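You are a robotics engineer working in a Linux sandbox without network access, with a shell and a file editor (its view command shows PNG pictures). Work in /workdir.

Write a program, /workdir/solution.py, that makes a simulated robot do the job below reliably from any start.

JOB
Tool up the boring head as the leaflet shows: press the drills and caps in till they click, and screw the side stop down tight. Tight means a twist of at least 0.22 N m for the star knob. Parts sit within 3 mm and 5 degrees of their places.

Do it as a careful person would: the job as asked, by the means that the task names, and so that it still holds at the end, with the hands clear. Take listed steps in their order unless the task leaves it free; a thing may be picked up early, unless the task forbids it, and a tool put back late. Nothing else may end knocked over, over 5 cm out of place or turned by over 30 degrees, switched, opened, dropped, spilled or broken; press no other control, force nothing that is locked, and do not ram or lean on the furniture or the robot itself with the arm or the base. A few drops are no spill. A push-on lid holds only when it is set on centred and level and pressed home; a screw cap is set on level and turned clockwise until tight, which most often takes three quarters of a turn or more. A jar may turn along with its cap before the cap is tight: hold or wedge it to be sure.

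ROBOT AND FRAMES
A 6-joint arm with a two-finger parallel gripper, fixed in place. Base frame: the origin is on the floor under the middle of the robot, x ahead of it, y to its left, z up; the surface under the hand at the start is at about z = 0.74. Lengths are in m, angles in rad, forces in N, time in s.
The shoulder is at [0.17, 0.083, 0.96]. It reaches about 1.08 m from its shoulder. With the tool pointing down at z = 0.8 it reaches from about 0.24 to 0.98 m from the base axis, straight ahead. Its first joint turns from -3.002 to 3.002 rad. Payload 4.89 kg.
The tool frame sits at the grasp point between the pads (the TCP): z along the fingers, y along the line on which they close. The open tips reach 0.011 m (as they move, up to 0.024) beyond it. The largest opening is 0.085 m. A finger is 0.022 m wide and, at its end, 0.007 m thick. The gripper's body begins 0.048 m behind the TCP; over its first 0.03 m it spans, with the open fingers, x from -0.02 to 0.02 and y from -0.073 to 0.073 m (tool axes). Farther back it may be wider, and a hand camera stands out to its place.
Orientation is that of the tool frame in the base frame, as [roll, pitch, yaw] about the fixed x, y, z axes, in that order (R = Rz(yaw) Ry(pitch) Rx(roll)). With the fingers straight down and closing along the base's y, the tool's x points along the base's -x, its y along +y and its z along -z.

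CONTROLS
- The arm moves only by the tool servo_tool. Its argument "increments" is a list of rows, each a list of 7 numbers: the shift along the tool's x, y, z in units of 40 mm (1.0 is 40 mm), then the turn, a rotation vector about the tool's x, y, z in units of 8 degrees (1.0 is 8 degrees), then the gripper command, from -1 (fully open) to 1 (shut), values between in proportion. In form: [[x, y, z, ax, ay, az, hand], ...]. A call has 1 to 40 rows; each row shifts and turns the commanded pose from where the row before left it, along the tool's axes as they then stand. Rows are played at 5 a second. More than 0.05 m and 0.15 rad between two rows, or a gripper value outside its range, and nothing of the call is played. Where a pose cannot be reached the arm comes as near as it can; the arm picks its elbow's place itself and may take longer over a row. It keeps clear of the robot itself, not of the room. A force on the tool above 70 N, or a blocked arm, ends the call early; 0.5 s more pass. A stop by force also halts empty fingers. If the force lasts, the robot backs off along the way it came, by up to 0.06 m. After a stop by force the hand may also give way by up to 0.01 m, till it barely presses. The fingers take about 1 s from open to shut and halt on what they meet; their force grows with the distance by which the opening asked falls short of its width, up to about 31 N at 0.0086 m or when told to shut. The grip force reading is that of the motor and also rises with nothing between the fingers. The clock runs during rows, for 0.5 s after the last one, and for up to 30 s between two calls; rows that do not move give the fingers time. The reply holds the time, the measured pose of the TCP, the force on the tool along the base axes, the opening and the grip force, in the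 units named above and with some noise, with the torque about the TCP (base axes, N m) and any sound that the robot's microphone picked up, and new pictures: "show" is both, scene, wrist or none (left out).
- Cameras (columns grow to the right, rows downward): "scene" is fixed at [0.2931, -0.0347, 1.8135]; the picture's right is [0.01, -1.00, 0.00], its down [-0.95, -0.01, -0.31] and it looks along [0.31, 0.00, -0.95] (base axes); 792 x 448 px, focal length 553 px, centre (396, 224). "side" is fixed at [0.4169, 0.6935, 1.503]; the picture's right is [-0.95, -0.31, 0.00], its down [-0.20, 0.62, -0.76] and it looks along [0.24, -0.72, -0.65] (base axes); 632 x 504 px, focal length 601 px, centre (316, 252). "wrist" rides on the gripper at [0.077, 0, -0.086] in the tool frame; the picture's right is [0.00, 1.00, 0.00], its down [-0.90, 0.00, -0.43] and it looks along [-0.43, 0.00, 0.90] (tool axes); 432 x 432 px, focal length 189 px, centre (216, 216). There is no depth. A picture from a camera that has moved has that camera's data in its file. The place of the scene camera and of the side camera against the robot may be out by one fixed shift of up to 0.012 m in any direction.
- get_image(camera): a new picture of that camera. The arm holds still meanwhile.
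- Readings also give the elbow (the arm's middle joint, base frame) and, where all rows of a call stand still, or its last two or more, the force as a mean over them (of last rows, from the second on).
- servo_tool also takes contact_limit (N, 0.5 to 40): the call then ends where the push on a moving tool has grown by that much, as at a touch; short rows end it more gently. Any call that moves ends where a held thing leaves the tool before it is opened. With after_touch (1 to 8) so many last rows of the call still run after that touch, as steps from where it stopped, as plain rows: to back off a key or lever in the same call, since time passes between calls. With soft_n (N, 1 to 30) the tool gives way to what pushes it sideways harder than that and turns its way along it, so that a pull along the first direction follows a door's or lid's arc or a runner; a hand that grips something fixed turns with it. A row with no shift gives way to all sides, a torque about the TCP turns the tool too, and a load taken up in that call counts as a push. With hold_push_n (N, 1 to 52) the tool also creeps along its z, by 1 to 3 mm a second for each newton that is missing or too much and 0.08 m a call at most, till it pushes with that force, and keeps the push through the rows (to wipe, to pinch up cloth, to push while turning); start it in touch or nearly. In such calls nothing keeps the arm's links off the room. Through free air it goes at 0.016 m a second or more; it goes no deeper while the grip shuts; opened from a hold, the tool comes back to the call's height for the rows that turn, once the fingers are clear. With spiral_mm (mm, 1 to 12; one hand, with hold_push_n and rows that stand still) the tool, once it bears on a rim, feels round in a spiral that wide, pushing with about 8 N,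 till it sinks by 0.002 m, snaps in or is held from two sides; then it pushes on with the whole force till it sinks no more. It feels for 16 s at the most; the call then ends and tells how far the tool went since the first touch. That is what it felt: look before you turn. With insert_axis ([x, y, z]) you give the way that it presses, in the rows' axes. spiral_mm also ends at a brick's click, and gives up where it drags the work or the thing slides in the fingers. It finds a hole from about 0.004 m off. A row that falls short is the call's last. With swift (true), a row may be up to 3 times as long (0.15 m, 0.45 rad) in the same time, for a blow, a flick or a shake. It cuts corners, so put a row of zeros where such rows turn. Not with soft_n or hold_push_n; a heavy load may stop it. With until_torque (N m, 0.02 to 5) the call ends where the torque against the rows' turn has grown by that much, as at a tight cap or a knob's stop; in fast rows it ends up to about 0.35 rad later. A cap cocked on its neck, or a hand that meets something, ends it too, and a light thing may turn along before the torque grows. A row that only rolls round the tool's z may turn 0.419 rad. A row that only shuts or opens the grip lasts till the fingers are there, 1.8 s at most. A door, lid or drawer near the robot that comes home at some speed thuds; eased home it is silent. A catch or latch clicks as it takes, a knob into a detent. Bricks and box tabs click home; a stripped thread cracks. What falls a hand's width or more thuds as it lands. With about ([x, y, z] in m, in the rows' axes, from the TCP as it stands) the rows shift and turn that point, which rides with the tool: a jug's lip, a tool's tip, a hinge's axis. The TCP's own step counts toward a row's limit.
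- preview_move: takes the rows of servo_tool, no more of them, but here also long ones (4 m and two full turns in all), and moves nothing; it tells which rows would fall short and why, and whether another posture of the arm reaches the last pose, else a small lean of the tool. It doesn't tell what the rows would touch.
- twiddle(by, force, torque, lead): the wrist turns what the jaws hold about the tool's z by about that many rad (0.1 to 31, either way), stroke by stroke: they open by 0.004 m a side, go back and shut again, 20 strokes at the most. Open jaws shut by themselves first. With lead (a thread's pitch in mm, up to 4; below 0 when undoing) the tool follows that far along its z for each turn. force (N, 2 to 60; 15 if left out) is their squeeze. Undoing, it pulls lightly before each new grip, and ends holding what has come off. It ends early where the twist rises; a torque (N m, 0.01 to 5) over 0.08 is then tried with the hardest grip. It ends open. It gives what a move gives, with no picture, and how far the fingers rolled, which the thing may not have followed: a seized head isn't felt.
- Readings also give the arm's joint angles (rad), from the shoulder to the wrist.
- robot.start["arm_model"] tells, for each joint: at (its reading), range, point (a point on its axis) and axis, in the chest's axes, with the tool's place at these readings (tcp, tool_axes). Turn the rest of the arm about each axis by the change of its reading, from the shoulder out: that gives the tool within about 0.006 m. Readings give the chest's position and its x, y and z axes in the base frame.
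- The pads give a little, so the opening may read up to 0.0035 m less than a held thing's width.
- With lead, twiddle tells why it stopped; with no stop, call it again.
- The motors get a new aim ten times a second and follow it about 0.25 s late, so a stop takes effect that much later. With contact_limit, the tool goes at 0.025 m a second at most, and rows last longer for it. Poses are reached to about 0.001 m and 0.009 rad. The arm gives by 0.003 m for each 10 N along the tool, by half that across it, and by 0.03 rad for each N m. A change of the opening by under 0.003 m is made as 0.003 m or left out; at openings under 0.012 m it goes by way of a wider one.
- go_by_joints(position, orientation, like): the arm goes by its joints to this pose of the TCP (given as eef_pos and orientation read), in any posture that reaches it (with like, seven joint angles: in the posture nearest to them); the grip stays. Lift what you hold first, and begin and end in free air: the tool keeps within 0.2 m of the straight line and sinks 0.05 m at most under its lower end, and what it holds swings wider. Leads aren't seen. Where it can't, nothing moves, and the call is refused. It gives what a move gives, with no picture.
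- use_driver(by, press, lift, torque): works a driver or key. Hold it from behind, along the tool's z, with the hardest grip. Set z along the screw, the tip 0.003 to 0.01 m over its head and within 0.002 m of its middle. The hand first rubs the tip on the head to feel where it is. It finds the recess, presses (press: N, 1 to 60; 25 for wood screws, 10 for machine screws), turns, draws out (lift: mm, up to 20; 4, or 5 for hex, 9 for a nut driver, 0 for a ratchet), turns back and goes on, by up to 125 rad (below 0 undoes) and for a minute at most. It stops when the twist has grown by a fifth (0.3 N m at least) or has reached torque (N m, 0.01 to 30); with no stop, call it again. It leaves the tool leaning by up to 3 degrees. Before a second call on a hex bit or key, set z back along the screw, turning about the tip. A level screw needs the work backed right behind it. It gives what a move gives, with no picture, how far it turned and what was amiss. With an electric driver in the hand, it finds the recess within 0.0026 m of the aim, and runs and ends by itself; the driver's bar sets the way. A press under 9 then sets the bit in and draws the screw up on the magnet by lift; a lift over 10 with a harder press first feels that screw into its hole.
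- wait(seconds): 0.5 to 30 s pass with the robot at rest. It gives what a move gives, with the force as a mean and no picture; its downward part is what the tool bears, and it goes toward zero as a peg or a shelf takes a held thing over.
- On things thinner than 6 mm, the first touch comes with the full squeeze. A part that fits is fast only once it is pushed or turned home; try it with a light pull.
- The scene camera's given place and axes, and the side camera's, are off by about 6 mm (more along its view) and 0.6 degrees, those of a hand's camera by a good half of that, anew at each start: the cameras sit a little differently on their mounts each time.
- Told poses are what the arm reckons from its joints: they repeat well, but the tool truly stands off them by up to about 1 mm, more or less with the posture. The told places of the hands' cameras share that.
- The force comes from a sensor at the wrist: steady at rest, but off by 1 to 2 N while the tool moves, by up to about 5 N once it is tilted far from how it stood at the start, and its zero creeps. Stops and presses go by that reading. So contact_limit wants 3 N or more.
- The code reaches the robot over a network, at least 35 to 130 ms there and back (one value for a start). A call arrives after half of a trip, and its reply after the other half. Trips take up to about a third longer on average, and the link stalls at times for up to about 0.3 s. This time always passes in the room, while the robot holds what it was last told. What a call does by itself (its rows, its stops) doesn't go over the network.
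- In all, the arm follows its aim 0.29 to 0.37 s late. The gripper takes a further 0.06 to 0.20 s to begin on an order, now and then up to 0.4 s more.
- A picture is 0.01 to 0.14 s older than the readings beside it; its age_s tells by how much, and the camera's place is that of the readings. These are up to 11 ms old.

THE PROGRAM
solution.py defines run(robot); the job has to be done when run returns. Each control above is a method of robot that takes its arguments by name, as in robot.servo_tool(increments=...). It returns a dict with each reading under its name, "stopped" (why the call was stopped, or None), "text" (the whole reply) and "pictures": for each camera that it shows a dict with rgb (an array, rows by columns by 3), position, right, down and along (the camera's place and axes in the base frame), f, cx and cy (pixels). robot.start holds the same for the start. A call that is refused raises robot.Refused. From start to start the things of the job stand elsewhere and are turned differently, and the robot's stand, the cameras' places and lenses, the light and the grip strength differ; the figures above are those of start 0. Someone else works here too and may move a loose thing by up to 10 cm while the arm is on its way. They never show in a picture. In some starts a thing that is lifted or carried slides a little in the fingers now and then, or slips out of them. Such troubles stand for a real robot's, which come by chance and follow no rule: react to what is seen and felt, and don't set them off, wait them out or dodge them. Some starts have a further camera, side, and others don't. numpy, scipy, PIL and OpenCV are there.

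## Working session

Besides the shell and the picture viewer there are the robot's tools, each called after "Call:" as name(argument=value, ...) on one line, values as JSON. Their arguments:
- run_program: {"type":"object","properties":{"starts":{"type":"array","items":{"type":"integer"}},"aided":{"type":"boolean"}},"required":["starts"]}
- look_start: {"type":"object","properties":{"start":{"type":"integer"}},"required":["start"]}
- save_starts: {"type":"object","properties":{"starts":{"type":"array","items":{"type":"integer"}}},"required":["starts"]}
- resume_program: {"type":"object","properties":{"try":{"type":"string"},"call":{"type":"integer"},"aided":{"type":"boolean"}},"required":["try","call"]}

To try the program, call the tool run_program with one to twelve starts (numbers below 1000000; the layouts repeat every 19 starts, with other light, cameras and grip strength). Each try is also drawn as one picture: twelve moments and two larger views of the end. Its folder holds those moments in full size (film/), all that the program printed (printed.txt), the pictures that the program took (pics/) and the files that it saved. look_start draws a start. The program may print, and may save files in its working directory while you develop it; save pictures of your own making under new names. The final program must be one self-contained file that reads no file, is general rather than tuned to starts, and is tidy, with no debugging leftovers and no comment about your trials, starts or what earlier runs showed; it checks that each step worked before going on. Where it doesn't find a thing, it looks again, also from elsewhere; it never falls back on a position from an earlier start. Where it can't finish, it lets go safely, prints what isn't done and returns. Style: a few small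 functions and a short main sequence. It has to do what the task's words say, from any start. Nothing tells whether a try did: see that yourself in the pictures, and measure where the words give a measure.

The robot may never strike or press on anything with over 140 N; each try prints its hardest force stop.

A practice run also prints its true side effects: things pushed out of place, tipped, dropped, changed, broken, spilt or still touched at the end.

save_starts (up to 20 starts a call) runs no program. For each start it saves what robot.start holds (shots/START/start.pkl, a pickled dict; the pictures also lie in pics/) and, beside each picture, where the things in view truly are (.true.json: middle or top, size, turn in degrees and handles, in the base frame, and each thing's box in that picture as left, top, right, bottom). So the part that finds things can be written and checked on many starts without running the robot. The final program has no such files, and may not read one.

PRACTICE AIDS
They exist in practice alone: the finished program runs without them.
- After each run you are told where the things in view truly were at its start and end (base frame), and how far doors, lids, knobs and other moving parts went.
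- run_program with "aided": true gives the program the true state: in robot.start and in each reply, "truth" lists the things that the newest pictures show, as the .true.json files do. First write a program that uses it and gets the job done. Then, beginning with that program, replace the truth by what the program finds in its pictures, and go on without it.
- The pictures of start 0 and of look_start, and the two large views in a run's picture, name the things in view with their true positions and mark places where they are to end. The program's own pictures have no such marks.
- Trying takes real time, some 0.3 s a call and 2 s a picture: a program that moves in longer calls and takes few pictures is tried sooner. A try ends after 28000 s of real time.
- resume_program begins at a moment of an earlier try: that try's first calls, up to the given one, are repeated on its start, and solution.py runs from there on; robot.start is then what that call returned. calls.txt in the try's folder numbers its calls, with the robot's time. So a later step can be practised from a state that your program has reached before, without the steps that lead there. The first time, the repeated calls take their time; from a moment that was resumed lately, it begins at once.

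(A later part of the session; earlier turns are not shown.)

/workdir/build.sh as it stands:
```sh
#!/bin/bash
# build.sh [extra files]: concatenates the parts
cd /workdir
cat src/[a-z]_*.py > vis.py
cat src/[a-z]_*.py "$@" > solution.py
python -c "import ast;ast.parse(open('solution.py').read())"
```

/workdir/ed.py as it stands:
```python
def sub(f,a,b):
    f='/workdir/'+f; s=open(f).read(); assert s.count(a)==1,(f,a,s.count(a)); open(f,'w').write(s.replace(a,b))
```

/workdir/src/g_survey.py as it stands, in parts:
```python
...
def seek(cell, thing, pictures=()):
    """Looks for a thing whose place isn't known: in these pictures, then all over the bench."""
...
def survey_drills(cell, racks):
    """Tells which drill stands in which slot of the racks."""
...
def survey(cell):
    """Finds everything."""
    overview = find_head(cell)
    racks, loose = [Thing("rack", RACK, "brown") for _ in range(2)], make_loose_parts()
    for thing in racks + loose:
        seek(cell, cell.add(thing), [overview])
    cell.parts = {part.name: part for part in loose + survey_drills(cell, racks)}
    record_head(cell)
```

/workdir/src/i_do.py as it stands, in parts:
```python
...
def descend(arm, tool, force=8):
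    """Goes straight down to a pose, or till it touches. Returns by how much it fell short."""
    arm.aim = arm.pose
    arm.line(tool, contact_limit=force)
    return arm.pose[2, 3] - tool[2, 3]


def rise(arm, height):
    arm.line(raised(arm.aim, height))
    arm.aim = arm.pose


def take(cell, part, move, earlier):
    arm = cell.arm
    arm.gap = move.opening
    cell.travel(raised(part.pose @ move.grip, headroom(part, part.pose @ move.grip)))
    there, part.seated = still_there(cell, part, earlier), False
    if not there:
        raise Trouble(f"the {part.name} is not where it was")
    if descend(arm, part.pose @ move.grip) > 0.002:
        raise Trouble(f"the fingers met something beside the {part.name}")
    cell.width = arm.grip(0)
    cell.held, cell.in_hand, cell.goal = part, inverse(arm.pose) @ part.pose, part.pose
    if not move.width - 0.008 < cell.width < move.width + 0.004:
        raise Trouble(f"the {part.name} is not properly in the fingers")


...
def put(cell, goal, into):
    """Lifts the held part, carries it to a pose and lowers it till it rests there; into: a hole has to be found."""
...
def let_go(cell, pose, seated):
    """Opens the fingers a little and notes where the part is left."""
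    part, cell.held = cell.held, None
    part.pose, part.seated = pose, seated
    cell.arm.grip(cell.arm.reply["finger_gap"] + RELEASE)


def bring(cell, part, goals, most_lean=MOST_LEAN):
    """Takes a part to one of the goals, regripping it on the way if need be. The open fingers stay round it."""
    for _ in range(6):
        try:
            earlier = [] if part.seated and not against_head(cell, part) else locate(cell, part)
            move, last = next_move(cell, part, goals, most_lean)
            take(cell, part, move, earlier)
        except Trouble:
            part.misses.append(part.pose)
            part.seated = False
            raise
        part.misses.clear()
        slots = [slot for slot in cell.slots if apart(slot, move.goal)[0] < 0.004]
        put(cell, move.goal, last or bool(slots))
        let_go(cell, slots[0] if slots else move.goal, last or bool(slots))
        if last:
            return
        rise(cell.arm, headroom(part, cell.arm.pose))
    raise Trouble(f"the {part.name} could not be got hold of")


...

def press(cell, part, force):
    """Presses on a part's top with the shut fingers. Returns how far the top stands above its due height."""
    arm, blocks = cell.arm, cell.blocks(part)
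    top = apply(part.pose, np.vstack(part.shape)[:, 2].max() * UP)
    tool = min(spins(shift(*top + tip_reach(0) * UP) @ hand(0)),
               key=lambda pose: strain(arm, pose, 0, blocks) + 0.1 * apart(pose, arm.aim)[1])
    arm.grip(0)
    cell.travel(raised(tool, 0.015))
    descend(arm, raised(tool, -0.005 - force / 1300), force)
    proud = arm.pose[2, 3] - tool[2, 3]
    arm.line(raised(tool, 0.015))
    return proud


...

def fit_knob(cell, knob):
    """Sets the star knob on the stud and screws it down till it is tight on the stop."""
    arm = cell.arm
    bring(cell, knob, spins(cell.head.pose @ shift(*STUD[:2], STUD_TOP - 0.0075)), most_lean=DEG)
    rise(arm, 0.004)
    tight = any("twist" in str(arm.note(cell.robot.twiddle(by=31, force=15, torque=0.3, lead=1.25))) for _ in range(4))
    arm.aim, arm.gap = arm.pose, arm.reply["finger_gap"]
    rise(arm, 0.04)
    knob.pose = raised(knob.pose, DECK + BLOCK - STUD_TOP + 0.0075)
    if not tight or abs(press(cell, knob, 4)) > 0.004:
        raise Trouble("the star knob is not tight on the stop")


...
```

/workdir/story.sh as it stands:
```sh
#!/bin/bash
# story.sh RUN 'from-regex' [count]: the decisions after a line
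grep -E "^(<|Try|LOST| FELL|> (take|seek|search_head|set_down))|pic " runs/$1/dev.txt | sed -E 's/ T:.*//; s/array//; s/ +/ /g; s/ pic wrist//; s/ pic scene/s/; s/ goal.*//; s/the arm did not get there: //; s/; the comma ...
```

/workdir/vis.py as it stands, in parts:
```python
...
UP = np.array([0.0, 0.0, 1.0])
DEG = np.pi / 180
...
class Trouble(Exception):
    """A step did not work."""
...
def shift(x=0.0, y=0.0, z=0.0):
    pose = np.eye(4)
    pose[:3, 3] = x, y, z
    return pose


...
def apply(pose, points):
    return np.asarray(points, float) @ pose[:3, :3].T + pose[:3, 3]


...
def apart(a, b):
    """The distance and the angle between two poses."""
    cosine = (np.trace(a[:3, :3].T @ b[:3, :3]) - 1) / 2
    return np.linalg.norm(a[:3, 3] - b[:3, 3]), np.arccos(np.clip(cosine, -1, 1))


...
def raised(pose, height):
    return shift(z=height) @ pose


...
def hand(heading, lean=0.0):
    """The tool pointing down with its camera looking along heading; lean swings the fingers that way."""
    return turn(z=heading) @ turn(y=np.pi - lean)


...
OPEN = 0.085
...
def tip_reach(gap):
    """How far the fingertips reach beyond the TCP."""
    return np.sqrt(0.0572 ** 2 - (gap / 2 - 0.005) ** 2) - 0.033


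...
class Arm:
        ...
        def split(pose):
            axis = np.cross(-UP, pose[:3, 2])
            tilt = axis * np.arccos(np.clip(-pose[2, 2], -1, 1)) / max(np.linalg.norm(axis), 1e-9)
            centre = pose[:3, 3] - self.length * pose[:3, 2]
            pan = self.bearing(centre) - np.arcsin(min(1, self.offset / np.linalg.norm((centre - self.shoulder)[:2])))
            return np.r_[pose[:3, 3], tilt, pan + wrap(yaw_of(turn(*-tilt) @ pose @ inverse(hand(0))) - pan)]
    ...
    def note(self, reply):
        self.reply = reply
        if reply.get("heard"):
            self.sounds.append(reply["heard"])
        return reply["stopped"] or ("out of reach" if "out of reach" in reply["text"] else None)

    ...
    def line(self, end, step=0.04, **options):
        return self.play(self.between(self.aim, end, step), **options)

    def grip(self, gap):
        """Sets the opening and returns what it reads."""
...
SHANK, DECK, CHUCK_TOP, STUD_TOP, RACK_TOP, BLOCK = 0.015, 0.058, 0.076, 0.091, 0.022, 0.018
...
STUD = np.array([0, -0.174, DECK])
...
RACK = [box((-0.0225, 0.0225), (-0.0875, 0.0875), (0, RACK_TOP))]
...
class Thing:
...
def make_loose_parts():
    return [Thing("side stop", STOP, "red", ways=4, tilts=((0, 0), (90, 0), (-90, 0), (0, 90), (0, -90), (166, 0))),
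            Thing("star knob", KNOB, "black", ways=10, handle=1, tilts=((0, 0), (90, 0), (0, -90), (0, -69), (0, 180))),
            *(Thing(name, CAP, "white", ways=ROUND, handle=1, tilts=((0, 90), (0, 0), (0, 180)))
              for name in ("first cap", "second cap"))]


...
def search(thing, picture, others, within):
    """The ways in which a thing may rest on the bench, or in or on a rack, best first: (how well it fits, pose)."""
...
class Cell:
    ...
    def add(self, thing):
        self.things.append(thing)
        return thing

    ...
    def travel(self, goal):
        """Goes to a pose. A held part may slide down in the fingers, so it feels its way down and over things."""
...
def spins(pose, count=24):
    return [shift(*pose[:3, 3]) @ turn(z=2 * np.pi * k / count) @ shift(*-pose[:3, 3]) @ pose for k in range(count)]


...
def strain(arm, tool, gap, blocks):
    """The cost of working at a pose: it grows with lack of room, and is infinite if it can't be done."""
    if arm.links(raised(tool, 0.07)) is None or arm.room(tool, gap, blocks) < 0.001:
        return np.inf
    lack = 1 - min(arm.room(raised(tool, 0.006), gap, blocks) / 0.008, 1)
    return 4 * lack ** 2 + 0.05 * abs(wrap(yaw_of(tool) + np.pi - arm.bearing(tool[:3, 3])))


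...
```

```bash
cd /workdir && grep -E "^  (26[0-9]|27[0-9]) |TEXT" -A0 runs/025_start148/dev.txt | tail -32 | cut -c1-420; for s in 145 147 149; do grep -E " twidd" -A1 runs/025_start$s/dev.txt | cut -c1-420; done
```

```text
  260 pic wrist
--
  261 servo n=2 {'contact_limit': 8} t=617 p=[0.5824, 0.3529, 0.7783] err=[0.1, 0.5, -0.4] a=0.003 gap=52.5 F=[0, 0, -1]  
  262 servo n=1  t=620 p=[0.5824, 0.353, 0.7783] err=[0.1, 0.6, -0.4] a=0.004 gap=36.0 F=[0, 0, 0]  
  263 servo n=1  t=620 p=[0.5825, 0.3521, 0.8084] err=[0.2, -0.3, -0.3] a=0.004 gap=36.0 F=[1, 0, -1]   T:inhand err tool[-3.3, -0.7, 3.1] tilt 1 yaw 95.0
  264 servo n=30  t=627 p=[0.6691, 0.2516, 0.8915] err=[-0.0, 0.5, -0.1] a=0.006 gap=36.0 F=[1, 0, -1]   T:inhand err tool[-2.0, -0.2, 3.2] tilt 1 yaw -9.0
  265 servo n=5 {'contact_limit': 12} t=631 p=[0.7201, 0.3028, 0.8911] err=[-0.5, 0.3, -0.5] a=0.006 gap=36.0 F=[0, 0, -1]   T:inhand err tool[-2.2, -0.2, 2.8] tilt 1 yaw -9.0
  266 servo n=1 {'contact_limit': 8} t=633 p=[0.7207, 0.3027, 0.8651] err=[0.1, 0.2, 5.5] a=0.008 gap=36.0 F=[0, 0, 0] row 1: TOUCH  T:inhand err tool[-2.1, -0.5, 3.8] tilt 0 yaw -9.0
--
  267 servo n=3 {'hold_push_n': 12, 'spiral_mm': 4} t=638 p=[0.7207, 0.3027, 0.8651] err=[0.0, 0.0, 0.0] a=0.001 gap=36.0 F=[1, 0, 0] row 3: it sank and bears again, or is held from two sides; the commanded pose is now the measured one  T:inhand err tool[-2.1, -0.5, 3.8] tilt 0 yaw -9.0
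      TEXT chest position: [-0.0001, 0.0002, 0.96] | chest axes: [[1.0, 0.0, 0.0], [0.0, 1.0, 0.0], [0.0, 0.0, 1.0]] | stopped in row 3: it sank and bears again, or is held from two sides; the commanded pose is now the measured one
  268 servo n=1  t=639 p=[0.7207, 0.3027, 0.8651] err=[0.0, 0.0, 0.0] a=0.000 gap=36.0 F=[1, 0, -1]   T:inhand err tool[-2.1, -0.5, 3.8] tilt 0 yaw -9.0
  269 servo n=1 {'contact_limit': 8} t=640 p=[0.7206, 0.3027, 0.8651] err=[-0.0, 0.2, 5.5] a=0.006 gap=36.0 F=[0, 0, 0] row 1: TOUCH  T:inhand err tool[-2.1, -0.5, 3.8] tilt 0 yaw -9.0
--
  270 servo n=1  t=641 p=[0.7206, 0.3027, 0.865] err=[0.0, 0.0, -0.1] a=0.000 gap=43.9 F=[0, 0, 0]  
  271 servo n=1  t=642 p=[0.7205, 0.3026, 0.8691] err=[-0.1, -0.1, 0.0] a=0.000 gap=43.9 F=[1, 0, -1]  
  272 twidd n=0 {'by': 31, 'force': 15, 'torque': 0.3, 'lead': 1.25} t=709 p=[0.7225, 0.3019, 0.8685] err=[2.0, -0.7, -0.6] a=1.055 gap=54.1 F=[0, 0, -1]  
      TEXT fingers rolled: 16.755 | strokes: 6
  273 twidd n=0 {'by': 31, 'force': 15, 'torque': 0.3, 'lead': 1.25} t=775 p=[0.7211, 0.3041, 0.8675] err=[0.6, 1.5, -1.6] a=1.049 gap=54.1 F=[0, -1, -1]  
      TEXT fingers rolled: 15.708 | strokes: 6
  274 twidd n=0 {'by': 31, 'force': 15, 'torque': 0.3, 'lead': 1.25} t=818 p=[0.7217, 0.3029, 0.8715] err=[1.2, 0.3, 2.4] a=0.943 gap=0.0 F=[0, 0, 0] the grip shut on nothing 
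      TEXT fingers rolled: 5.288 | strokes: 3 | stopped: the grip shut on nothing
  275 twidd n=0 {'by': 31, 'force': 15, 'torque': 0.3, 'lead': 1.25} t=821 p=[0.7217, 0.3029, 0.8715] err=[1.2, 0.3, 2.4] a=0.943 gap=0.0 F=[0, 0, -1] the jaws are shut, and hold nothing 
      TEXT fingers rolled: 0.0 | strokes: 0 | stopped: the jaws are shut, and hold nothing
  276 servo n=2  t=822 p=[0.7217, 0.3028, 0.9116] err=[0.0, -0.1, 0.1] a=0.000 gap=0.0 F=[0, -1, -1]  
--
  277 servo n=2  t=823 p=[0.7217, 0.3028, 0.9618] err=[0.0, 0.0, 0.2] a=0.000 gap=0.0 F=[0, 0, -1]  
--
  278 servo n=10  t=826 p=[0.7853, 0.333, 0.9218] err=[-0.0, 0.2, -0.3] a=0.003 gap=0.0 F=[0, -1, 0]  
  279 pic wrist
--
      TEXT chest axes: [[1.0, 0.0, 0.0], [0.0, 1.0, 0.0], [0.0, 0.0, 1.0]] | stops so far: 3, the hardest at 70 N
  244 twidd n=0 {'by': 31, 'force': 15, 'torque': 0.3, 'lead': 1.25} t=625 p=[0.8237, -0.0455, 0.8658] err=[0.5, 2.0, -0.9] a=2.441 gap=54.1 F=[0, 0, 0]  
      TEXT fingers rolled: 19.548 | strokes: 7
  245 twidd n=0 {'by': 31, 'force': 15, 'torque': 0.3, 'lead': 1.25} t=690 p=[0.8245, -0.0479, 0.8648] err=[1.3, -0.4, -1.9] a=2.441 gap=54.1 F=[0, 0, 0]  
      TEXT fingers rolled: 15.708 | strokes: 6
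  246 twidd n=0 {'by': 31, 'force': 15, 'torque': 0.3, 'lead': 1.25} t=716 p=[0.8239, -0.0469, 0.8649] err=[0.7, 0.6, -1.8] a=2.231 gap=54.1 F=[0, 0, 1] the twist at the wrist rose to the torque asked for 
      TEXT fingers rolled: 2.269 | strokes: 3 | stopped: the twist at the wrist rose to the torque asked for
  270 twidd n=0 {'by': 31, 'force': 15, 'torque': 0.3, 'lead': 1.25} t=685 p=[0.7245, -0.0468, 0.8653] err=[-1.7, 2.4, -1.7] a=1.736 gap=54.1 F=[0, 2, -1]  
      TEXT fingers rolled: 20.246 | strokes: 7
  271 twidd n=0 {'by': 31, 'force': 15, 'torque': 0.3, 'lead': 1.25} t=753 p=[0.7252, -0.0447, 0.8638] err=[-1.0, 4.5, -3.2] a=1.728 gap=54.1 F=[0, 2, -1]  
      TEXT fingers rolled: 15.708 | strokes: 6
  272 twidd n=0 {'by': 31, 'force': 15, 'torque': 0.3, 'lead': 1.25} t=778 p=[0.7264, -0.0459, 0.8635] err=[0.2, 3.3, -3.5] a=3.032 gap=54.1 F=[1, 2, 0] the twist at the wrist rose to the torque asked for 
      TEXT fingers rolled: 1.414 | strokes: 3 | stopped: the twist at the wrist rose to the torque asked for
  281 twidd n=0 {'by': 31, 'force': 15, 'torque': 0.3, 'lead': 1.25} t=701 p=[0.8755, -0.0975, 0.8644] err=[2.1, -0.4, -1.8] a=1.052 gap=53.9 F=[0, 1, 1]  
      TEXT fingers rolled: 16.755 | strokes: 6
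  282 twidd n=0 {'by': 31, 'force': 15, 'torque': 0.3, 'lead': 1.25} t=770 p=[0.875, -0.0962, 0.8627] err=[1.6, 0.9, -3.5] a=1.049 gap=53.9 F=[0, 0, 0]  
      TEXT fingers rolled: 15.708 | strokes: 6
  283 twidd n=0 {'by': 31, 'force': 15, 'torque': 0.3, 'lead': 1.25} t=809 p=[0.8745, -0.0963, 0.8629] err=[1.1, 0.8, -3.3] a=0.901 gap=54.5 F=[0, 0, 0] the twist at the wrist rose to the torque asked for 
      TEXT fingers rolled: 5.288 | strokes: 4 | stopped: the twist at the wrist rose to the torque asked for
```

```bash
cd /workdir && cat > /tmp/e1.py <<'EOF'
from ed import sub
sub('src/i_do.py','''def press(cell, part, force):
    """Presses on a part's top with the shut fingers. Returns how far the top stands above its due height."""
    arm, blocks = cell.arm, cell.blocks(part)
    top = apply(part.pose, np.vstack(part.shape)[:, 2].max() * UP)
    tool = min(spins(shift(*top + tip_reach(0) * UP) @ hand(0)),
               key=lambda pose: strain(arm, pose, 0, blocks) + 0.1 * apart(pose, arm.aim)[1])
    arm.grip(0)
    cell.travel(raised(tool, 0.015))
    descend(arm, raised(tool, -0.005 - force / 1300), force)
''','''def hover(cell, part, gap):
    """Holds the fingers straight down, just over a part. Returns the pose at which their tips are level with its top."""
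    arm, blocks = cell.arm, cell.blocks(part)
    top = apply(part.pose, np.vstack(part.shape)[:, 2].max() * UP)
    tool = min(spins(shift(*top + tip_reach(gap) * UP) @ hand(0)),
               key=lambda pose: strain(arm, pose, gap, blocks) + 0.1 * apart(pose, arm.aim)[1])
    arm.grip(gap)
    cell.travel(raised(tool, 0.015))
    return tool


def press(cell, part, force):
    """Presses on a part's top with the shut fingers. Returns how far the top stands above its due height."""
    arm, tool = cell.arm, hover(cell, part, 0)
    descend(arm, raised(tool, -0.005 - force / 1300), force)
''')
sub('src/i_do.py','''def fit_knob(cell, knob):
    """Sets the star knob on the stud and screws it down till it is tight on the stop."""
    arm = cell.arm
    bring(cell, knob, spins(cell.head.pose @ shift(*STUD[:2], STUD_TOP - 0.0075)), most_lean=DEG)
    rise(arm, 0.004)
    tight = any("twist" in str(arm.note(cell.robot.twiddle(by=31, force=15, torque=0.3, lead=1.25))) for _ in range(4))
    arm.aim, arm.gap = arm.pose, arm.reply["finger_gap"]
    rise(arm, 0.04)
    knob.pose = raised(knob.pose, DECK + BLOCK - STUD_TOP + 0.0075)
    if not tight or abs(press(cell, knob, 4)) > 0.004:
        raise Trouble("the star knob is not tight on the stop")
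''','''def screw_down(cell, point):
    """Turns what lies between the open fingers, with the TCP at a point. Returns whether the twist has risen."""
    arm = cell.arm
    for _ in range(5):
        stopped = (arm.line(shift(*point - arm.aim[:3, 3]) @ arm.aim, contact_limit=8)
                   or arm.note(cell.robot.twiddle(by=31, force=15, torque=0.3, lead=1.25)))
        arm.aim, arm.gap = arm.pose, arm.reply["finger_gap"]
        if stopped:
            return "twist" in stopped
    return False


def fit_knob(cell, knob):
    """Sets the star knob on the stud and screws it down till it is tight on the stop."""
    home = cell.head.pose @ shift(*STUD + BLOCK * UP)
    if knob.seated:
        hover(cell, knob, 0.054)
    else:
        bring(cell, knob, spins(raised(home, 0.0075)), most_lean=DEG)
    knob.pose = home
    tight = screw_down(cell, apply(home, 0.0465 * UP))
    rise(cell.arm, 0.04)
    proud = press(cell, knob, 4)
    knob.seated = -0.004 < proud < 0.009
    if not tight or abs(proud) > 0.004:
        raise Trouble("the star knob is not tight on the stop")
''')
EOF
python /tmp/e1.py; grep -n "proud\|< press" runs/025_start145/dev.txt | tail -3; for s in 133 143 145 147 149 151 152 153 154; do grep "< press" runs/025_start$s/dev.txt | tail -1 | cut -c1-60; done; cat /tmp/bash_jobs.1000/507fd53a0b72/stdout
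```

```text
274:< press -0.0009 (array([0.8246, 0.1744, 0.818 ]), 0)
328:< press -0.001 (array([0.8245, 0.0784, 0.818 ]), 0)
399:< press -0.0013 (array([ 0.8256, -0.0476,  0.833 ]), 0)
< press -0.0018 (array([ 0.7262, -0.1945,  0.8342]), 0)
< press -0.0005 (array([ 0.777 , -0.1955,  0.8331]), 0)
< press -0.0013 (array([ 0.8256, -0.0476,  0.833 ]), 0)
< press -0.0016 (array([ 0.7258, -0.046 ,  0.8336]), 0)
< press -0.0009 (array([ 0.8757, -0.0973,  0.8326]), 0)
< press -0.0002 (array([ 0.8758, -0.0468,  0.8325]), 0)
< press -0.0019 (array([ 0.7266, -0.1967,  0.8334]), 0)
< press -0.0006 (array([ 0.8736, -0.1447,  0.8316]), 0)
< press -0.001 (array([ 0.8769, -0.1452,  0.8328]), 0)
0 of 119 []
[27.1 23.   1.2] [8.17651636 8.58383819 0.38507389]
scale [421. 433. 500. 576.] mid [[-0.16 -0.18]
 [-0.01 -0.01]
 [ 0.17  0.2 ]] eef [[-0.57 -0.51]
 [-0.31 -0.04]
 [-0.1   0.37]]
```

```bash
cd /workdir && ./build.sh dev.py && grep "^Try" runs/025_start152/dev.txt; ./story.sh 025_start152 'take thick orange' 70
```

```text
Try 1: the held thing left the tool.
Try 2: the fingers met something beside the thick orange drill.
Try 3: the fingers met something beside the thick orange drill.
Try 4: the fingers met something beside the thick orange drill.
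Try 5: the thick orange drill has slipped.
Try 6: the thick orange drill has slipped.
Try 1: the held thing left the tool.
Try 1: the second cap is not properly in the fingers.
Try 1: the held thing left the tool.
Try 2: the held thing left the tool.
Try 3: the held thing left the tool.
> take thick orange drill| 45|< still_there 1.0 (([ 0.7503, -0.3447, 0.786 ]), 0)|Try 1: the held thing left the tool.| 54| 56| 58| 60|< settle 1.0093 (([ 0.5764, -0.1278, 0.7495]), 93)|< locate (([ 0.5764, -0.1278, 0.7495]), 93)|< last=False leans 0 0 width 78.5 open 85.0|> take thick orange drill| 62|< still_there 1.0 (([ 0.5764, -0.1278, 0.7495]), 93)|Try 2: the fingers met something beside the thick orange drill.| 66| 68|< settle 1.0216 (([ 0.5759, -0.1287, 0.7495]), 93)|< locate (([ 0.5759, -0.1287, 0.7495]), 93)|< last=False leans 0 0 width 78.5 open 85.0|> take thick orange drill| 70|< still_there 1.0 (([ 0.5761, -0.1288, 0.7495]), 93)|Try 3: the fingers met something beside the thick orange drill.| 74| 77|< settle 1.0264 (([ 0.5756, -0.1286, 0.7495]), 93)|< locate (([ 0.5756, -0.1286, 0.7495]), 93)|< last=False leans 0 0 width 78.5 open 85.0|> take thick orange drill| 79|< still_there 1.0 (([ 0.5756, -0.1286, 0.7495]), 93)|Try 4: the fingers met something beside the thick orange drill.| 83| 85|< settle 1.0384 (([ 0.5752, -0.1295, 0.7495]), 93)|< locate (([ 0.5752, -0.1295, 0.7495]), 93)|< last=False leans 0 0 width 78.5 open 85.0|> take thick orange drill| 87|< still_there 1.0 (([ 0.5752, -0.1295, 0.7495]), 93)|Try 5: the thick orange drill has slipped.|> set_down |< set_down X|< recover X|Try 6: the thick orange drill has slipped.| 102| 104| 106|< settle 1.0376 (([0.5728, 0.1822, 0.7495]), 93)|< locate (([0.5728, 0.1822, 0.7495]), 93)|< last=True leans 45 48 width 19.0 open 35.0|>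 take thick orange drill| 108|< still_there 1.0 (([0.5731, 0.1822, 0.7495]), 93)|< press -0.0018 (([ 0.7253, -0.1347, 0.8414]), 0)|< last=True leans 0 0 width 18.8 open 34.8|> take medium orange drill| 125|< still_there 1.0 (([ 0.7503, -0.3027, 0.786 ]), 0)|< press -0.0018 (([0.7255, 0.0573, 0.8414]), 0)|< last=True leans 0 0 width 18.8 open 34.8|> take medium black drill| 140|< still_there 1.0 (([0.7513, 0.3277, 0.786 ]), 0)|Try 1: the held thing left the tool.| 149| 151| 153|< settle 0.9799 (([0.5883, 0.1994, 0.7495]), 90)|
```

```bash
cd /workdir && cat tv.py | head -40; grep "< survey" runs/025_start152/dev.txt | cut -c1-700; sed -n '/ 62 pic/,/ 66 pic/p' runs/025_start152/dev.txt | cut -c1-220;  sed -n '/ 87 pic/,/ 102 pic/p' runs/025_start152/dev.txt | cut -c1-220
```

```text
# tv.py RUN name n...: crops round the TRUE place of a thing, with masked evidence (+ bit evidence) and the believed pose
from dbg import *
run,name,*ns=sys.argv[1:]; L=load(run); ims=[]; S=200
for n in map(int,ns):
    l=L[n]; p=pic(l); T=things(l); th=next((t for t in T if t.name==name),None)
    tr=[t for t in l[9] or [] if t['name']==name or name[-3:]==t['name'][-3:]=='cap']
    if th and len(tr)>1: tr.sort(key=lambda t:np.linalg.norm(t['centre']-th.middle()))
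    m=np.array(tr[0]['centre']) if tr else th.middle()
    cam,aff=p.window(np.array([m]),0.07,S); w=lambda a: cv2.warpAffine(a,aff,(S,S),flags=cv2.INTER_LINEAR|cv2.WARP_INVERSE_MAP)
    ev=masked([p],mk(name).paint,[t for t in T if t.name!=name])[0][1]
    g=cv2.cvtColor(((w(ev)+1)*127).astype(np.uint8),cv2.COLOR_GRAY2BGR)
    if th:
        for pc in th.pieces(): cv2.drawContours(g,cv2.findContours(cam.cover([pc]),cv2.RETR_LIST,cv2.CHAIN_APPROX_NONE)[0],-1,(0,0,255),1)
    im=cv2.convertScaleAbs(w(l[2]['rgb'][:,:,::-1].copy()),alpha=1.1); cv2.putText(im,str(n),(3,14),0,0.5,(0,255,255),1)
    ims.append(np.vstack([im,g]))
while len(ims)>7 and len(ims)%7: ims.append(ims[0]*0)
cv2.imwrite('v/a.png',np.vstack([np.hstack(ims[i:i+7]) for i in range(0,len(ims),7)]))
< survey [ 0.7254 -0.0227  0.7414] -0.05023151003863157 [('head', [0.0, -27.5]), ('leaflet', [247.8, -231.4]), ('set-up card', [225.6, 263.8]), ('rack', [25.6, 287.4]), ('rack', [25.2, -342.9]), ('side stop', [-187.5, 14.0]), ('star knob', [-155.5, -117.0]), ('first cap', [16.9, -373.0]), ('second cap', [38.4, 177.2]), ('thick black drill', [25.6, 266.4]), ('thick orange drill', [25.2, -321.9]), ('medium black drill', [25.6, 350.4]), ('medium orange drill', [25.1, -279.9]), ('thin black drill', [25.3, -363.9]), ('thin orange drill', [25.6, 224.4])]
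  62 pic wrist
< still_there 1.0 (array([ 0.5764, -0.1278,  0.7495]), 93)
  63 servo n=2 {'contact_limit': 8} t=157 p=[0.5773, -0.1283, 0.764] err=[0.9, -0.6, 8.2] a=0.009 gap=85.3 F=[0, 0, 1] row 2: TOUCH 
< take TROUBLE the fingers met something beside the thick orange drill
< bring TROUBLE the fingers met something beside the thick orange drill
Try 2: the fingers met something beside the thick orange drill.
> recover 
  64 servo n=2  t=158 p=[0.5769, -0.1282, 0.8144] err=[-0.4, 0.1, 0.4] a=0.010 gap=85.3 F=[0, 0, 0]  
> bring thick orange drill
> locate thick orange drill
  65 servo n=20  t=163 p=[0.5883, -0.0734, 0.8262] err=[0.4, 1.2, -0.3] a=0.001 gap=85.3 F=[0, -1, 0]  
  66 pic wrist
  87 pic wrist
< still_there 1.0 (array([ 0.5752, -0.1295,  0.7495]), 93)
  88 servo n=2 {'contact_limit': 8} t=242 p=[0.5753, -0.1297, 0.7558] err=[0.1, -0.2, -0.0] a=0.006 gap=85.3 F=[0, 0, 0]  
  89 servo n=1  t=244 p=[0.5755, -0.1297, 0.7563] err=[0.3, -0.2, 0.5] a=0.007 gap=77.9 F=[0, 0, 3]  
  90 servo n=1  t=245 p=[0.5747, -0.1293, 0.7857] err=[-0.5, 0.2, -0.1] a=0.008 gap=77.9 F=[0, 0, -1]   T:inhand err tool[-0.4, 0.5, -0.1] tilt 93 yaw 149.0
  91 servo n=13 {'contact_limit': 12} t=255 p=[0.5549, 0.0478, 0.8004] err=[-0.6, -0.9, -0.3] a=0.005 gap=77.9 F=[0, 0, -1]   T:inhand err tool[0.7, 0.6, 0.6] tilt 91 yaw 115.0
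  92 servo n=8  t=257 p=[0.5549, 0.1866, 0.8007] err=[-0.8, -0.5, 0.0] a=0.004 gap=77.9 F=[0, 0, -1]   T:inhand err tool[1.0, 0.1, 0.9] tilt 91 yaw 92.0
  93 servo n=1 {'contact_limit': 12} t=258 p=[0.5554, 0.1868, 0.7876] err=[-0.3, -0.3, -0.1] a=0.004 gap=77.9 F=[0, 0, -1]   T:inhand err tool[0.8, -0.4, 0.8] tilt 91 yaw 92.0
  94 servo n=1  t=259 p=[0.5555, 0.1868, 0.7878] err=[-0.2, -0.3, 0.1] a=0.006 gap=77.9 F=[0, 0, -1]   T:inhand err tool[0.8, -0.5, 1.0] tilt 91 yaw 92.0
  95 servo n=1 {'contact_limit': 8} t=261 p=[0.5559, 0.187, 0.7742] err=[0.2, -0.1, 18.5] a=0.024 gap=56.8 F=[-2, 0, 18] row 1: TOUCH  T:inhand err tool[-2.3, 9.6, 18.7] tilt 93 yaw 93.0
< bring TROUBLE the thick orange drill has slipped
Try 5: the thick orange drill has slipped.
> recover 
  96 servo n=1  t=263 p=[0.5575, 0.1872, 0.78] err=[1.6, 0.2, 5.8] a=0.004 gap=22.1 F=[-2, 1, 29]   T:inhand err tool[-2.6, 12.8, 24.5] tilt 93 yaw 94.0
> set_down 
  97 servo n=2  t=264 p=[0.5563, 0.1868, 0.8372] err=[0.4, -0.2, -7.0] a=0.023 gap=0.0 F=[0, 0, 0] row 2: the held thing left the tool; the commanded pose is now the measured one  T:inhand err tool[-3.8, 16.7, 81.5] tilt
  98 servo n=16  t=268 p=[0.595, 0.1874, 0.8287] err=[-1.0, -0.0, 1.1] a=0.005 gap=0.0 F=[0, 0, 0]   T:inhand err tool[21.4, -4.5, 73.0] tilt 93 yaw 93.0
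< set_down TROUBLE the thick orange drill has slipped
< recover TROUBLE the thick orange drill has slipped
Try 6: the thick orange drill has slipped.
> recover 
  99 servo n=1  t=268 p=[0.595, 0.1874, 0.8287] err=[0.0, 0.0, 0.0] a=0.000 gap=0.0 F=[0, 0, 0]   T:inhand err tool[21.4, -4.5, 73.0] tilt 93 yaw 93.0
> find_fallen 
  100 servo n=2  t=270 p=[0.595, 0.1874, 0.8889] err=[0.0, 0.0, 0.2] a=0.004 gap=0.0 F=[0, 0, 0]  
  101 servo n=5  t=271 p=[0.6492, 0.2063, 0.9166] err=[0.0, -0.2, -0.5] a=0.005 gap=85.3 F=[0, 0, 0]  
  102 pic wrist
```

```bash
cd /workdir && python tv.py 025_start152 "thick orange drill" 58 60 62 87
```

```text
(no output)
```

View /workdir/v/a.png

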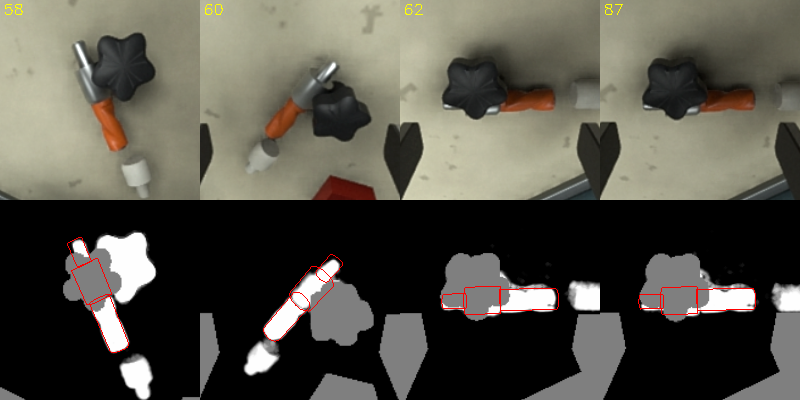

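```bash
cd /workdir && for s in 151 133 152; do echo == $s; grep "< survey" runs/025_start$s/dev.txt | grep -o "('first cap.*'thick black" ; ./story.sh 025_start$s 'press.*0.8414' 200 | tr '|' '\n' | grep -B9 -A3 "not properly" | tr '\n' '|' | cut -c1-2600; echo; done
```

```text
== 151
('first cap', [59.4, 317.1]), ('second cap', [122.6, -7.6]), ('thick black

== 133
('first cap', [41.0, 175.7]), ('second cap', [-112.9, -50.0]), ('thick black

== 152
('first cap', [16.9, -373.0]), ('second cap', [38.4, 177.2]), ('thick black
< press -0.0016 (([0.7255, 0.0253, 0.8184]), 0)| 242| 244|< settle 0.9192 (([0.7648, 0.153 , 0.75 ]), 90)|< locate (([0.7648, 0.153 , 0.75 ]), 90)|< last=False leans 0 0 width 33.2 open 49.2|> take second cap| 246|< still_there 1.0 (([0.7647, 0.1526, 0.75 ]), 90)|Try 1: the second cap is not properly in the fingers.|> set_down | 254| 256|
```

```bash
cd /workdir && for s in 151 133; do echo == $s; ./story.sh 025_start$s 'locate first cap' 60 | cut -c1-2600; done; sed -n '/ 246 pic/,/ 254 pic/p' runs/025_start152/dev.txt | cut -c1-200
```

```text
== 151

== 133

  246 pic wrist
< still_there 1.0 (array([0.7647, 0.1526, 0.75  ]), 90)
  247 servo n=2 {'contact_limit': 8} t=621 p=[0.7666, 0.154, 0.766] err=[0.0, -0.1, -0.0] a=0.002 gap=49.0 F=[0, 0, 1]  
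  248 servo n=1  t=623 p=[0.7666, 0.154, 0.7662] err=[0.0, -0.1, 0.2] a=0.002 gap=19.7 F=[0, 0, 1]  
< take TROUBLE the second cap is not properly in the fingers
< bring TROUBLE the second cap is not properly in the fingers
Try 1: the second cap is not properly in the fingers.
> recover 
  249 servo n=1  t=624 p=[0.7666, 0.154, 0.7662] err=[0.0, 0.0, 0.0] a=0.000 gap=19.7 F=[0, 0, 1]   T:inhand err tool[5.6, 1.9, -0.0] tilt 90 yaw -5.0
> set_down 
  250 servo n=2 {'contact_limit': 5} t=625 p=[0.7666, 0.1539, 0.7662] err=[0.0, -0.1, 76.0] a=0.000 gap=19.7 F=[0, 0, 1] row 1: TOUCH  T:inhand err tool[5.7, 1.9, -0.0] tilt 90 yaw -5.0
> let_go 
  251 servo n=1  t=626 p=[0.7666, 0.154, 0.7662] err=[0.0, 0.1, 0.0] a=0.000 gap=27.9 F=[0, 0, 0]  
  252 servo n=2  t=627 p=[0.7666, 0.1541, 0.836] err=[0.0, 0.2, -0.2] a=0.000 gap=27.9 F=[0, 0, 0]  
> bring second cap
> locate second cap
  253 servo n=26  t=633 p=[0.8018, 0.211, 0.8403] err=[0.4, -0.5, -0.1] a=0.003 gap=27.9 F=[0, 0, 0]  
  254 pic wrist
```

```bash
cd /workdir && grep "^Try" runs/025_start151/dev.txt | tr '\n' ' '; grep -n "first cap" runs/025_start151/dev.txt | head -3; ./story.sh 025_start151 'take thin black' 60 | cut -c1-2600; echo; ./story.sh 025_start133 'take thin black' 30 | cut -c1-1600
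```

```text
Try 1: the held thing left the tool. Try 1: the first cap is not properly in the fingers. Try 2: the first cap is not properly in the fingers. Try 3: the first cap is not properly in the fingers. Try 4: the held thing left the tool. 22:> seek first cap
43:< survey [0.8747 0.1272 0.7405] -0.10037831775315506 [('head', [-0.0, -27.5]), ('leaflet', [295.5, -182.6]), ('set-up card', [196.5, 308.7]), ('rack', [25.4, 287.0]), ('rack', [25.8, -343.4]), ('side stop', [-117.2, -52.2]), ('star knob', [-55.5, -168.8]), ('first cap', [59.4, 317.1]), ('second cap', [122.6, -7.6]), ('thick black drill', [25.6, 266.0]), ('thick orange drill', [25.7, -322.4]), ('medium black drill', [25.0, 350.0]), ('medium orange drill', [25.6, -280.4]), ('thin black drill', [25.8, -364.4]), ('thin orange drill', [25.9, 224.0])]
221:> bring first cap
> take thin black drill| 122|< still_there 1.0 (([ 0.8999, -0.2372, 0.786 ]), 0)|< press -0.0004 (([0.8747, 0.1112, 0.8405]), 0)| 139| 141|< settle 0.92 (([0.9389, 0.4436, 0.75 ]), 90)|< locate (([0.9389, 0.4436, 0.75 ]), 90)|< last=False leans 24 24 width 35.2 open 51.2|> take first cap| 143|< still_there 1.0 (([0.9389, 0.4436, 0.75 ]), 90)|Try 1: the first cap is not properly in the fingers.|> set_down | 151| 153|< settle 0.9106 (([0.9362, 0.4384, 0.75 ]), 90)|< locate (([0.9362, 0.4384, 0.75 ]), 90)|< last=False leans 24 24 width 35.2 open 51.2|> take first cap| 155|< still_there 1.0 (([0.9362, 0.4384, 0.75 ]), 90)|Try 2: the first cap is not properly in the fingers.|> set_down | 163| 165|< settle 0.8949 (([0.9352, 0.4341, 0.7511]), 90)|< locate (([0.9352, 0.4341, 0.7511]), 90)|< last=False leans 24 24 width 33.2 open 49.2|> take first cap| 167|< still_there 1.0 (([0.9352, 0.4341, 0.7511]), 90)|Try 3: the first cap is not properly in the fingers.|>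 set_down | 175| 177|< settle 0.6568 (([0.9378, 0.4371, 0.7592]), 157)|< locate (([0.9378, 0.4371, 0.7592]), 157)|< last=False leans 24 24 width 21.6 open 37.6|> take first cap| 179|< still_there 1.0 (([0.9378, 0.4371, 0.7592]), 157)| 191| 193|< settle 0.8879 (([0.7069, 0.2617, 0.75 ]), 90)|< locate (([0.7069, 0.2617, 0.75 ]), 90)|< last=False leans 35 55 width 20.0 open 36.0|> take first cap| 195|< still_there 1.0 (([0.7066, 0.2617, 0.75 ]), 90)|< last=True leans 12 12 width 19.8 open 35.8|> take first cap| 205|< still_there 1.0 (([0.901 , 0.3512, 0.763 ]), 0)|Try 4: the held thing left the tool.| 214| 216| 218|< settle 0.8533 (([0.7546, 0.2375, 0.75 ]), 90)|< locate (([0.7546, 0.2375, 0.75 ]), 90)|

> take thin black drill| 141|< still_there 1.0 (([ 0.7509, -0.3861, 0.786 ]), 0)|< press -0.0021 (([ 0.7252, -0.0378, 0.8422]), 0)| 158| 160|< settle 0.8805 (([0.7649, 0.1541, 0.75 ]), 90)|< locate (([0.7649, 0.1541, 0.75 ]), 90)|< last=False leans 0 0 width 33.2 open 49.2|> take first cap| 162|< still_there 1.0 (([0.7649, 0.1541, 0.75 ]), 90)|Try 1: the first cap is not properly in the fingers.|> set_down | 170| 172|< settle 0.928 (([0.7637, 0.1589, 0.75 ]), 90)|< locate (([0.7637, 0.1589, 0.75 ]), 90)|< last=False leans 0 0 width 20.0 open 36.0|> take first cap| 174|< still_there 1.0 (([0.7637, 0.1589, 0.75 ]), 90)| 186| 188|< settle 0.8934 (([0.5551, 0.188 , 0.75 ]), 90)|< locate (([0.5551, 0.188 , 0.75 ]), 90)|< last=False leans 35 55 width 20.0 open 36.0|> take first cap| 190|< still_there 1.0 (([0.5553, 0.1878, 0.75 ]), 90)|
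```

```bash
cd /workdir && grep -B1 "take TROUBLE the .* not properly" runs/02[3-5]_start*/dev.txt | grep servo | sed -E 's/runs\///; s/\/dev.txt-//; s/servo.*gap=/gap=/' | cut -c1-70 | tr '\n' ';'; echo; python tv.py 025_start151 "first cap" 139 141 143 151 163 175 177; cat /tmp/bash_jobs.1000/507fd53a0b72/stdout | tail -n +7
```

```text
023_start114  155 gap=23.5 F=[0, 1, 0]  ;023_start126  99 gap=14.7 F=[-3, -1, 0]  ;023_start126  512 gap=57.5 F=[3, 29, 11]  ;023_start132  125 gap=24.4 F=[0, 0, 0]  ;023_start132  137 gap=24.4 F=[-1, 0, 0]  ;024_start135  205 gap=9.7 F=[1, 0, 0]  ;024_start135  320 gap=9.7 F=[0, 0, 0]  ;024_start135  347 gap=9.7 F=[0, 0, 0]  ;024_start136  170 gap=9.7 F=[0, 1, 0]  ;024_start136  255 gap=9.7 F=[1, 2, 5]  ;024_start137  233 gap=9.6 F=[1, 0, 1]  ;024_start137  251 gap=9.6 F=[2, 1, 1]  ;024_start137  263 gap=9.6 F=[1, 2, 1]  ;024_start137  354 gap=9.6 F=[1, 1, 0]  ;024_start137  381 gap=9.6 F=[1, 1, 1]  ;025_start133  164 gap=23.7 F=[0, -1, 0]  ;025_start151  145 gap=24.8 F=[-1, 1, 0]  ;025_start151  157 gap=24.5 F=[2, 0, 2]  ;025_start151  169 gap=24.5 F=[-2, 1, 0]  ;025_start152  248 gap=19.7 F=[0, 0, 1]  ;
 [-0.1   0.37]]
```

View /workdir/v/a.png

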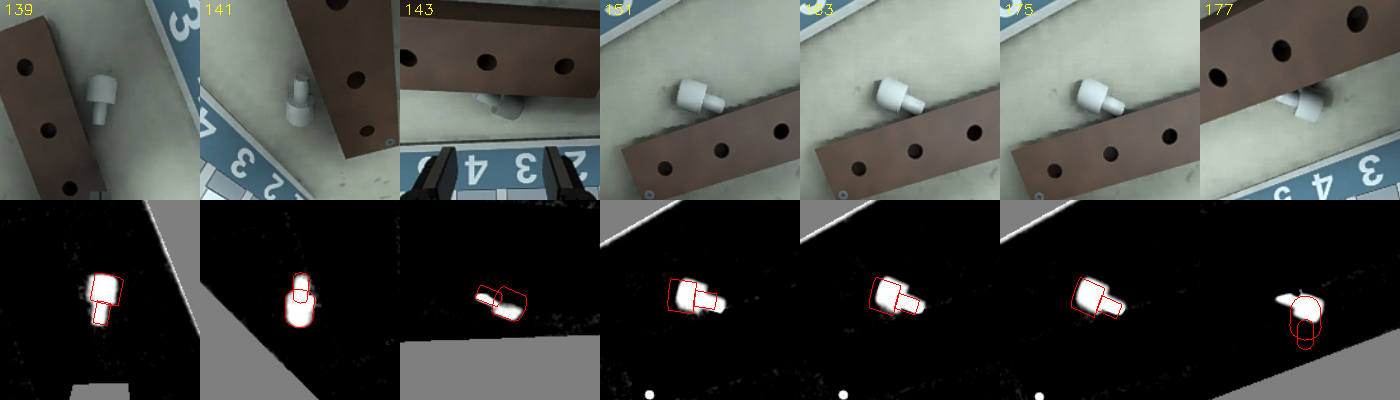

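```bash
cd /workdir && cat > /tmp/e2.py <<'EOF'
from ed import sub
sub('src/i_do.py','''def take(cell, part, move, earlier):
    arm = cell.arm''','''def take(cell, part, move, earlier, exact):
    """Grips a part. Unless the grip has to be exact, it may turn a narrower side to the fingers as they shut."""
    arm = cell.arm''')
sub('src/i_do.py','''    if not move.width - 0.008 < cell.width < move.width + 0.004:
''','''    if not min(move.width - 0.008, OPEN if exact else 0.014) < cell.width < move.width + 0.004:
''')
sub('src/i_do.py','''            take(cell, part, move, earlier)
''','''            slots = [slot for slot in cell.slots if apart(slot, move.goal)[0] < 0.004]
            into = last or bool(slots)
            take(cell, part, move, earlier, into)
''')
sub('src/i_do.py','''        slots = [slot for slot in cell.slots if apart(slot, move.goal)[0] < 0.004]
        put(cell, move.goal, last or bool(slots))
        let_go(cell, slots[0] if slots else move.goal, last or bool(slots))
''','''        put(cell, move.goal, into)
        let_go(cell, slots[0] if slots else move.goal, into)
''')
sub('src/g_survey.py','''    racks, loose = [Thing("rack", RACK, "brown") for _ in range(2)], make_loose_parts()
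    for thing in racks + loose:
        seek(cell, cell.add(thing), [overview])
    cell.parts = {part.name: part for part in loose + survey_drills(cell, racks)}
''','''    racks, loose = [Thing("rack", RACK, "brown") for _ in range(2)], make_loose_parts()
    for rack in racks:
        seek(cell, cell.add(rack), [overview])
    drills = survey_drills(cell, racks)
    for part in loose:
        seek(cell, cell.add(part), [overview])
    cell.parts = {part.name: part for part in drills + loose}
''')
EOF
python /tmp/e2.py
for r in runs/02[3-5]_start*; do python - $r <<'EOF'
import sys,re
t=open(sys.argv[1]+'/dev.txt').read()
m=re.search(r"\('side stop'.*?\('thick black",t)
if m: print(sys.argv[1][5:], int(sys.argv[1].split('start')[1])%19, re.sub(r"[()',]|\.\d|side stop|star knob|first cap|second cap|thick black","",m.group(0)))
EOF
done | sort -k2 -n
```

```text
023_start114 0  [-185 14]  [-148 -117]  [39 173]  [-112 -49] 
024_start133 0  [-184 12]  [-148 -122]  [41 175]  [-112 -50] 
025_start133 0  [-184 12]  [-148 -122]  [41 175]  [-112 -50] 
025_start152 0  [-187 14]  [-155 -117]  [16 -373]  [38 177] 
023_start115 1  [-149 88]  [-79 -425]  [110 238]  [104 -33] 
024_start134 1  [-150 88]  [-82 -424]  [109 239]  [103 -33] 
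025_start153 1  [-148 88]  [-81 -421]  [110 239]  [103 -34] 
023_start116 2  [-229 18]  [122 -320]  [-91 269]  [-53 -535] 
024_start135 2  [-230 16]  [114 -319]  [-91 272]  [-53 -538] 
025_start154 2  [-232 17]  [116 -320]  [-93 274]  [-53 -542] 
023_start117 3  [-144 192]  [138 -286]  [-155 -13]  [126 -134] 
024_start136 3  [-145 193]  [143 -286]  [125 -132]  [-156 -12] 
023_start118 4  [93 -32]  [117 -233]  [-100 -206]  [112 207] 
024_start137 4  [96 -33]  [118 -236]  [114 207]  [-100 -207] 
024_start138 5  [-98 -45]  [-144 -289]  [-81 251]  [-103 -373] 
024_start139 6  [-104 112]  [-53 15]  [127 61]  [-134 -45] 
024_start140 7  [-135 233]  [125 -69]  [-104 -169]  [-91 -95] 
024_start141 8  [-108 195]  [72 -104]  [-82 -246]  [-75 24] 
024_start142 9  [109 324]  [-50 -14]  [-123 174]  [-84 -151] 
024_start143 10  [26 436]  [48 -509]  [-171 -127]  [104 -45] 
025_start143 10  [26 436]  [48 -509]  [-171 -127]  [104 -45] 
024_start144 11  [-215 -4]  [117 -275]  [129 401]  [56 -239] 
023_start126 12  [-211 321]  [-105 -2]  [-84 -107]  [110 250] 
025_start145 12  [-208 317]  [-103 0]  [-83 -106]  [108 250] 
023_start127 13  [-192 336]  [-54 -114]  [92 -77]  [102 8] 
023_start128 14  [110 6]  [-56 16]  [131 236]  [102 -315] 
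025_start147 14  [111 6]  [-57 16]  [133 237]  [105 -322] 
023_start129 15  [144 399]  [-56 -39]  [134 180]  [-93 -140] 
025_start148 15  [137 402]  [-63 -38]  [-96 -140]  [131 183] 
023_start130 16  [-158 217]  [-222 -212]  [95 6]  [105 -73] 
025_start149 16  [-156 225]  [-229 -214]  [96 7]  [105 -73] 
023_start131 17  [-136 318]  [97 -430]  [93 166]  [-103 -330] 
023_start132 18  [-115 -51]  [-50 -172]  [63 316]  [111 -6] 
025_start151 18  [-117 -52]  [-55 -168]  [59 317]  [122 -7] 
```

```bash
cd /workdir && ./build.sh dev.py; while [ ! -f /tmp/bash_jobs.1000/507fd53a0b72/rc ] && [ $((i++)) -lt 110 ]; do sleep 5; done; tail -n +7 /tmp/bash_jobs.1000/507fd53a0b72/stdout
```

```text
 [-0.1   0.37]]
```

```bash
cd /workdir && while [ ! -f /tmp/bash_jobs.1000/507fd53a0b72/rc ] && [ $((i++)) -lt 112 ]; do sleep 5; done; tail -n +7 /tmp/bash_jobs.1000/507fd53a0b72/stdout;  ps aux | grep t_start | head -4
```

```text
 [-0.1   0.37]]
agent    11390  0.0  0.0   4320  2640 ?        S    01:30   0:00 grep t_start
```

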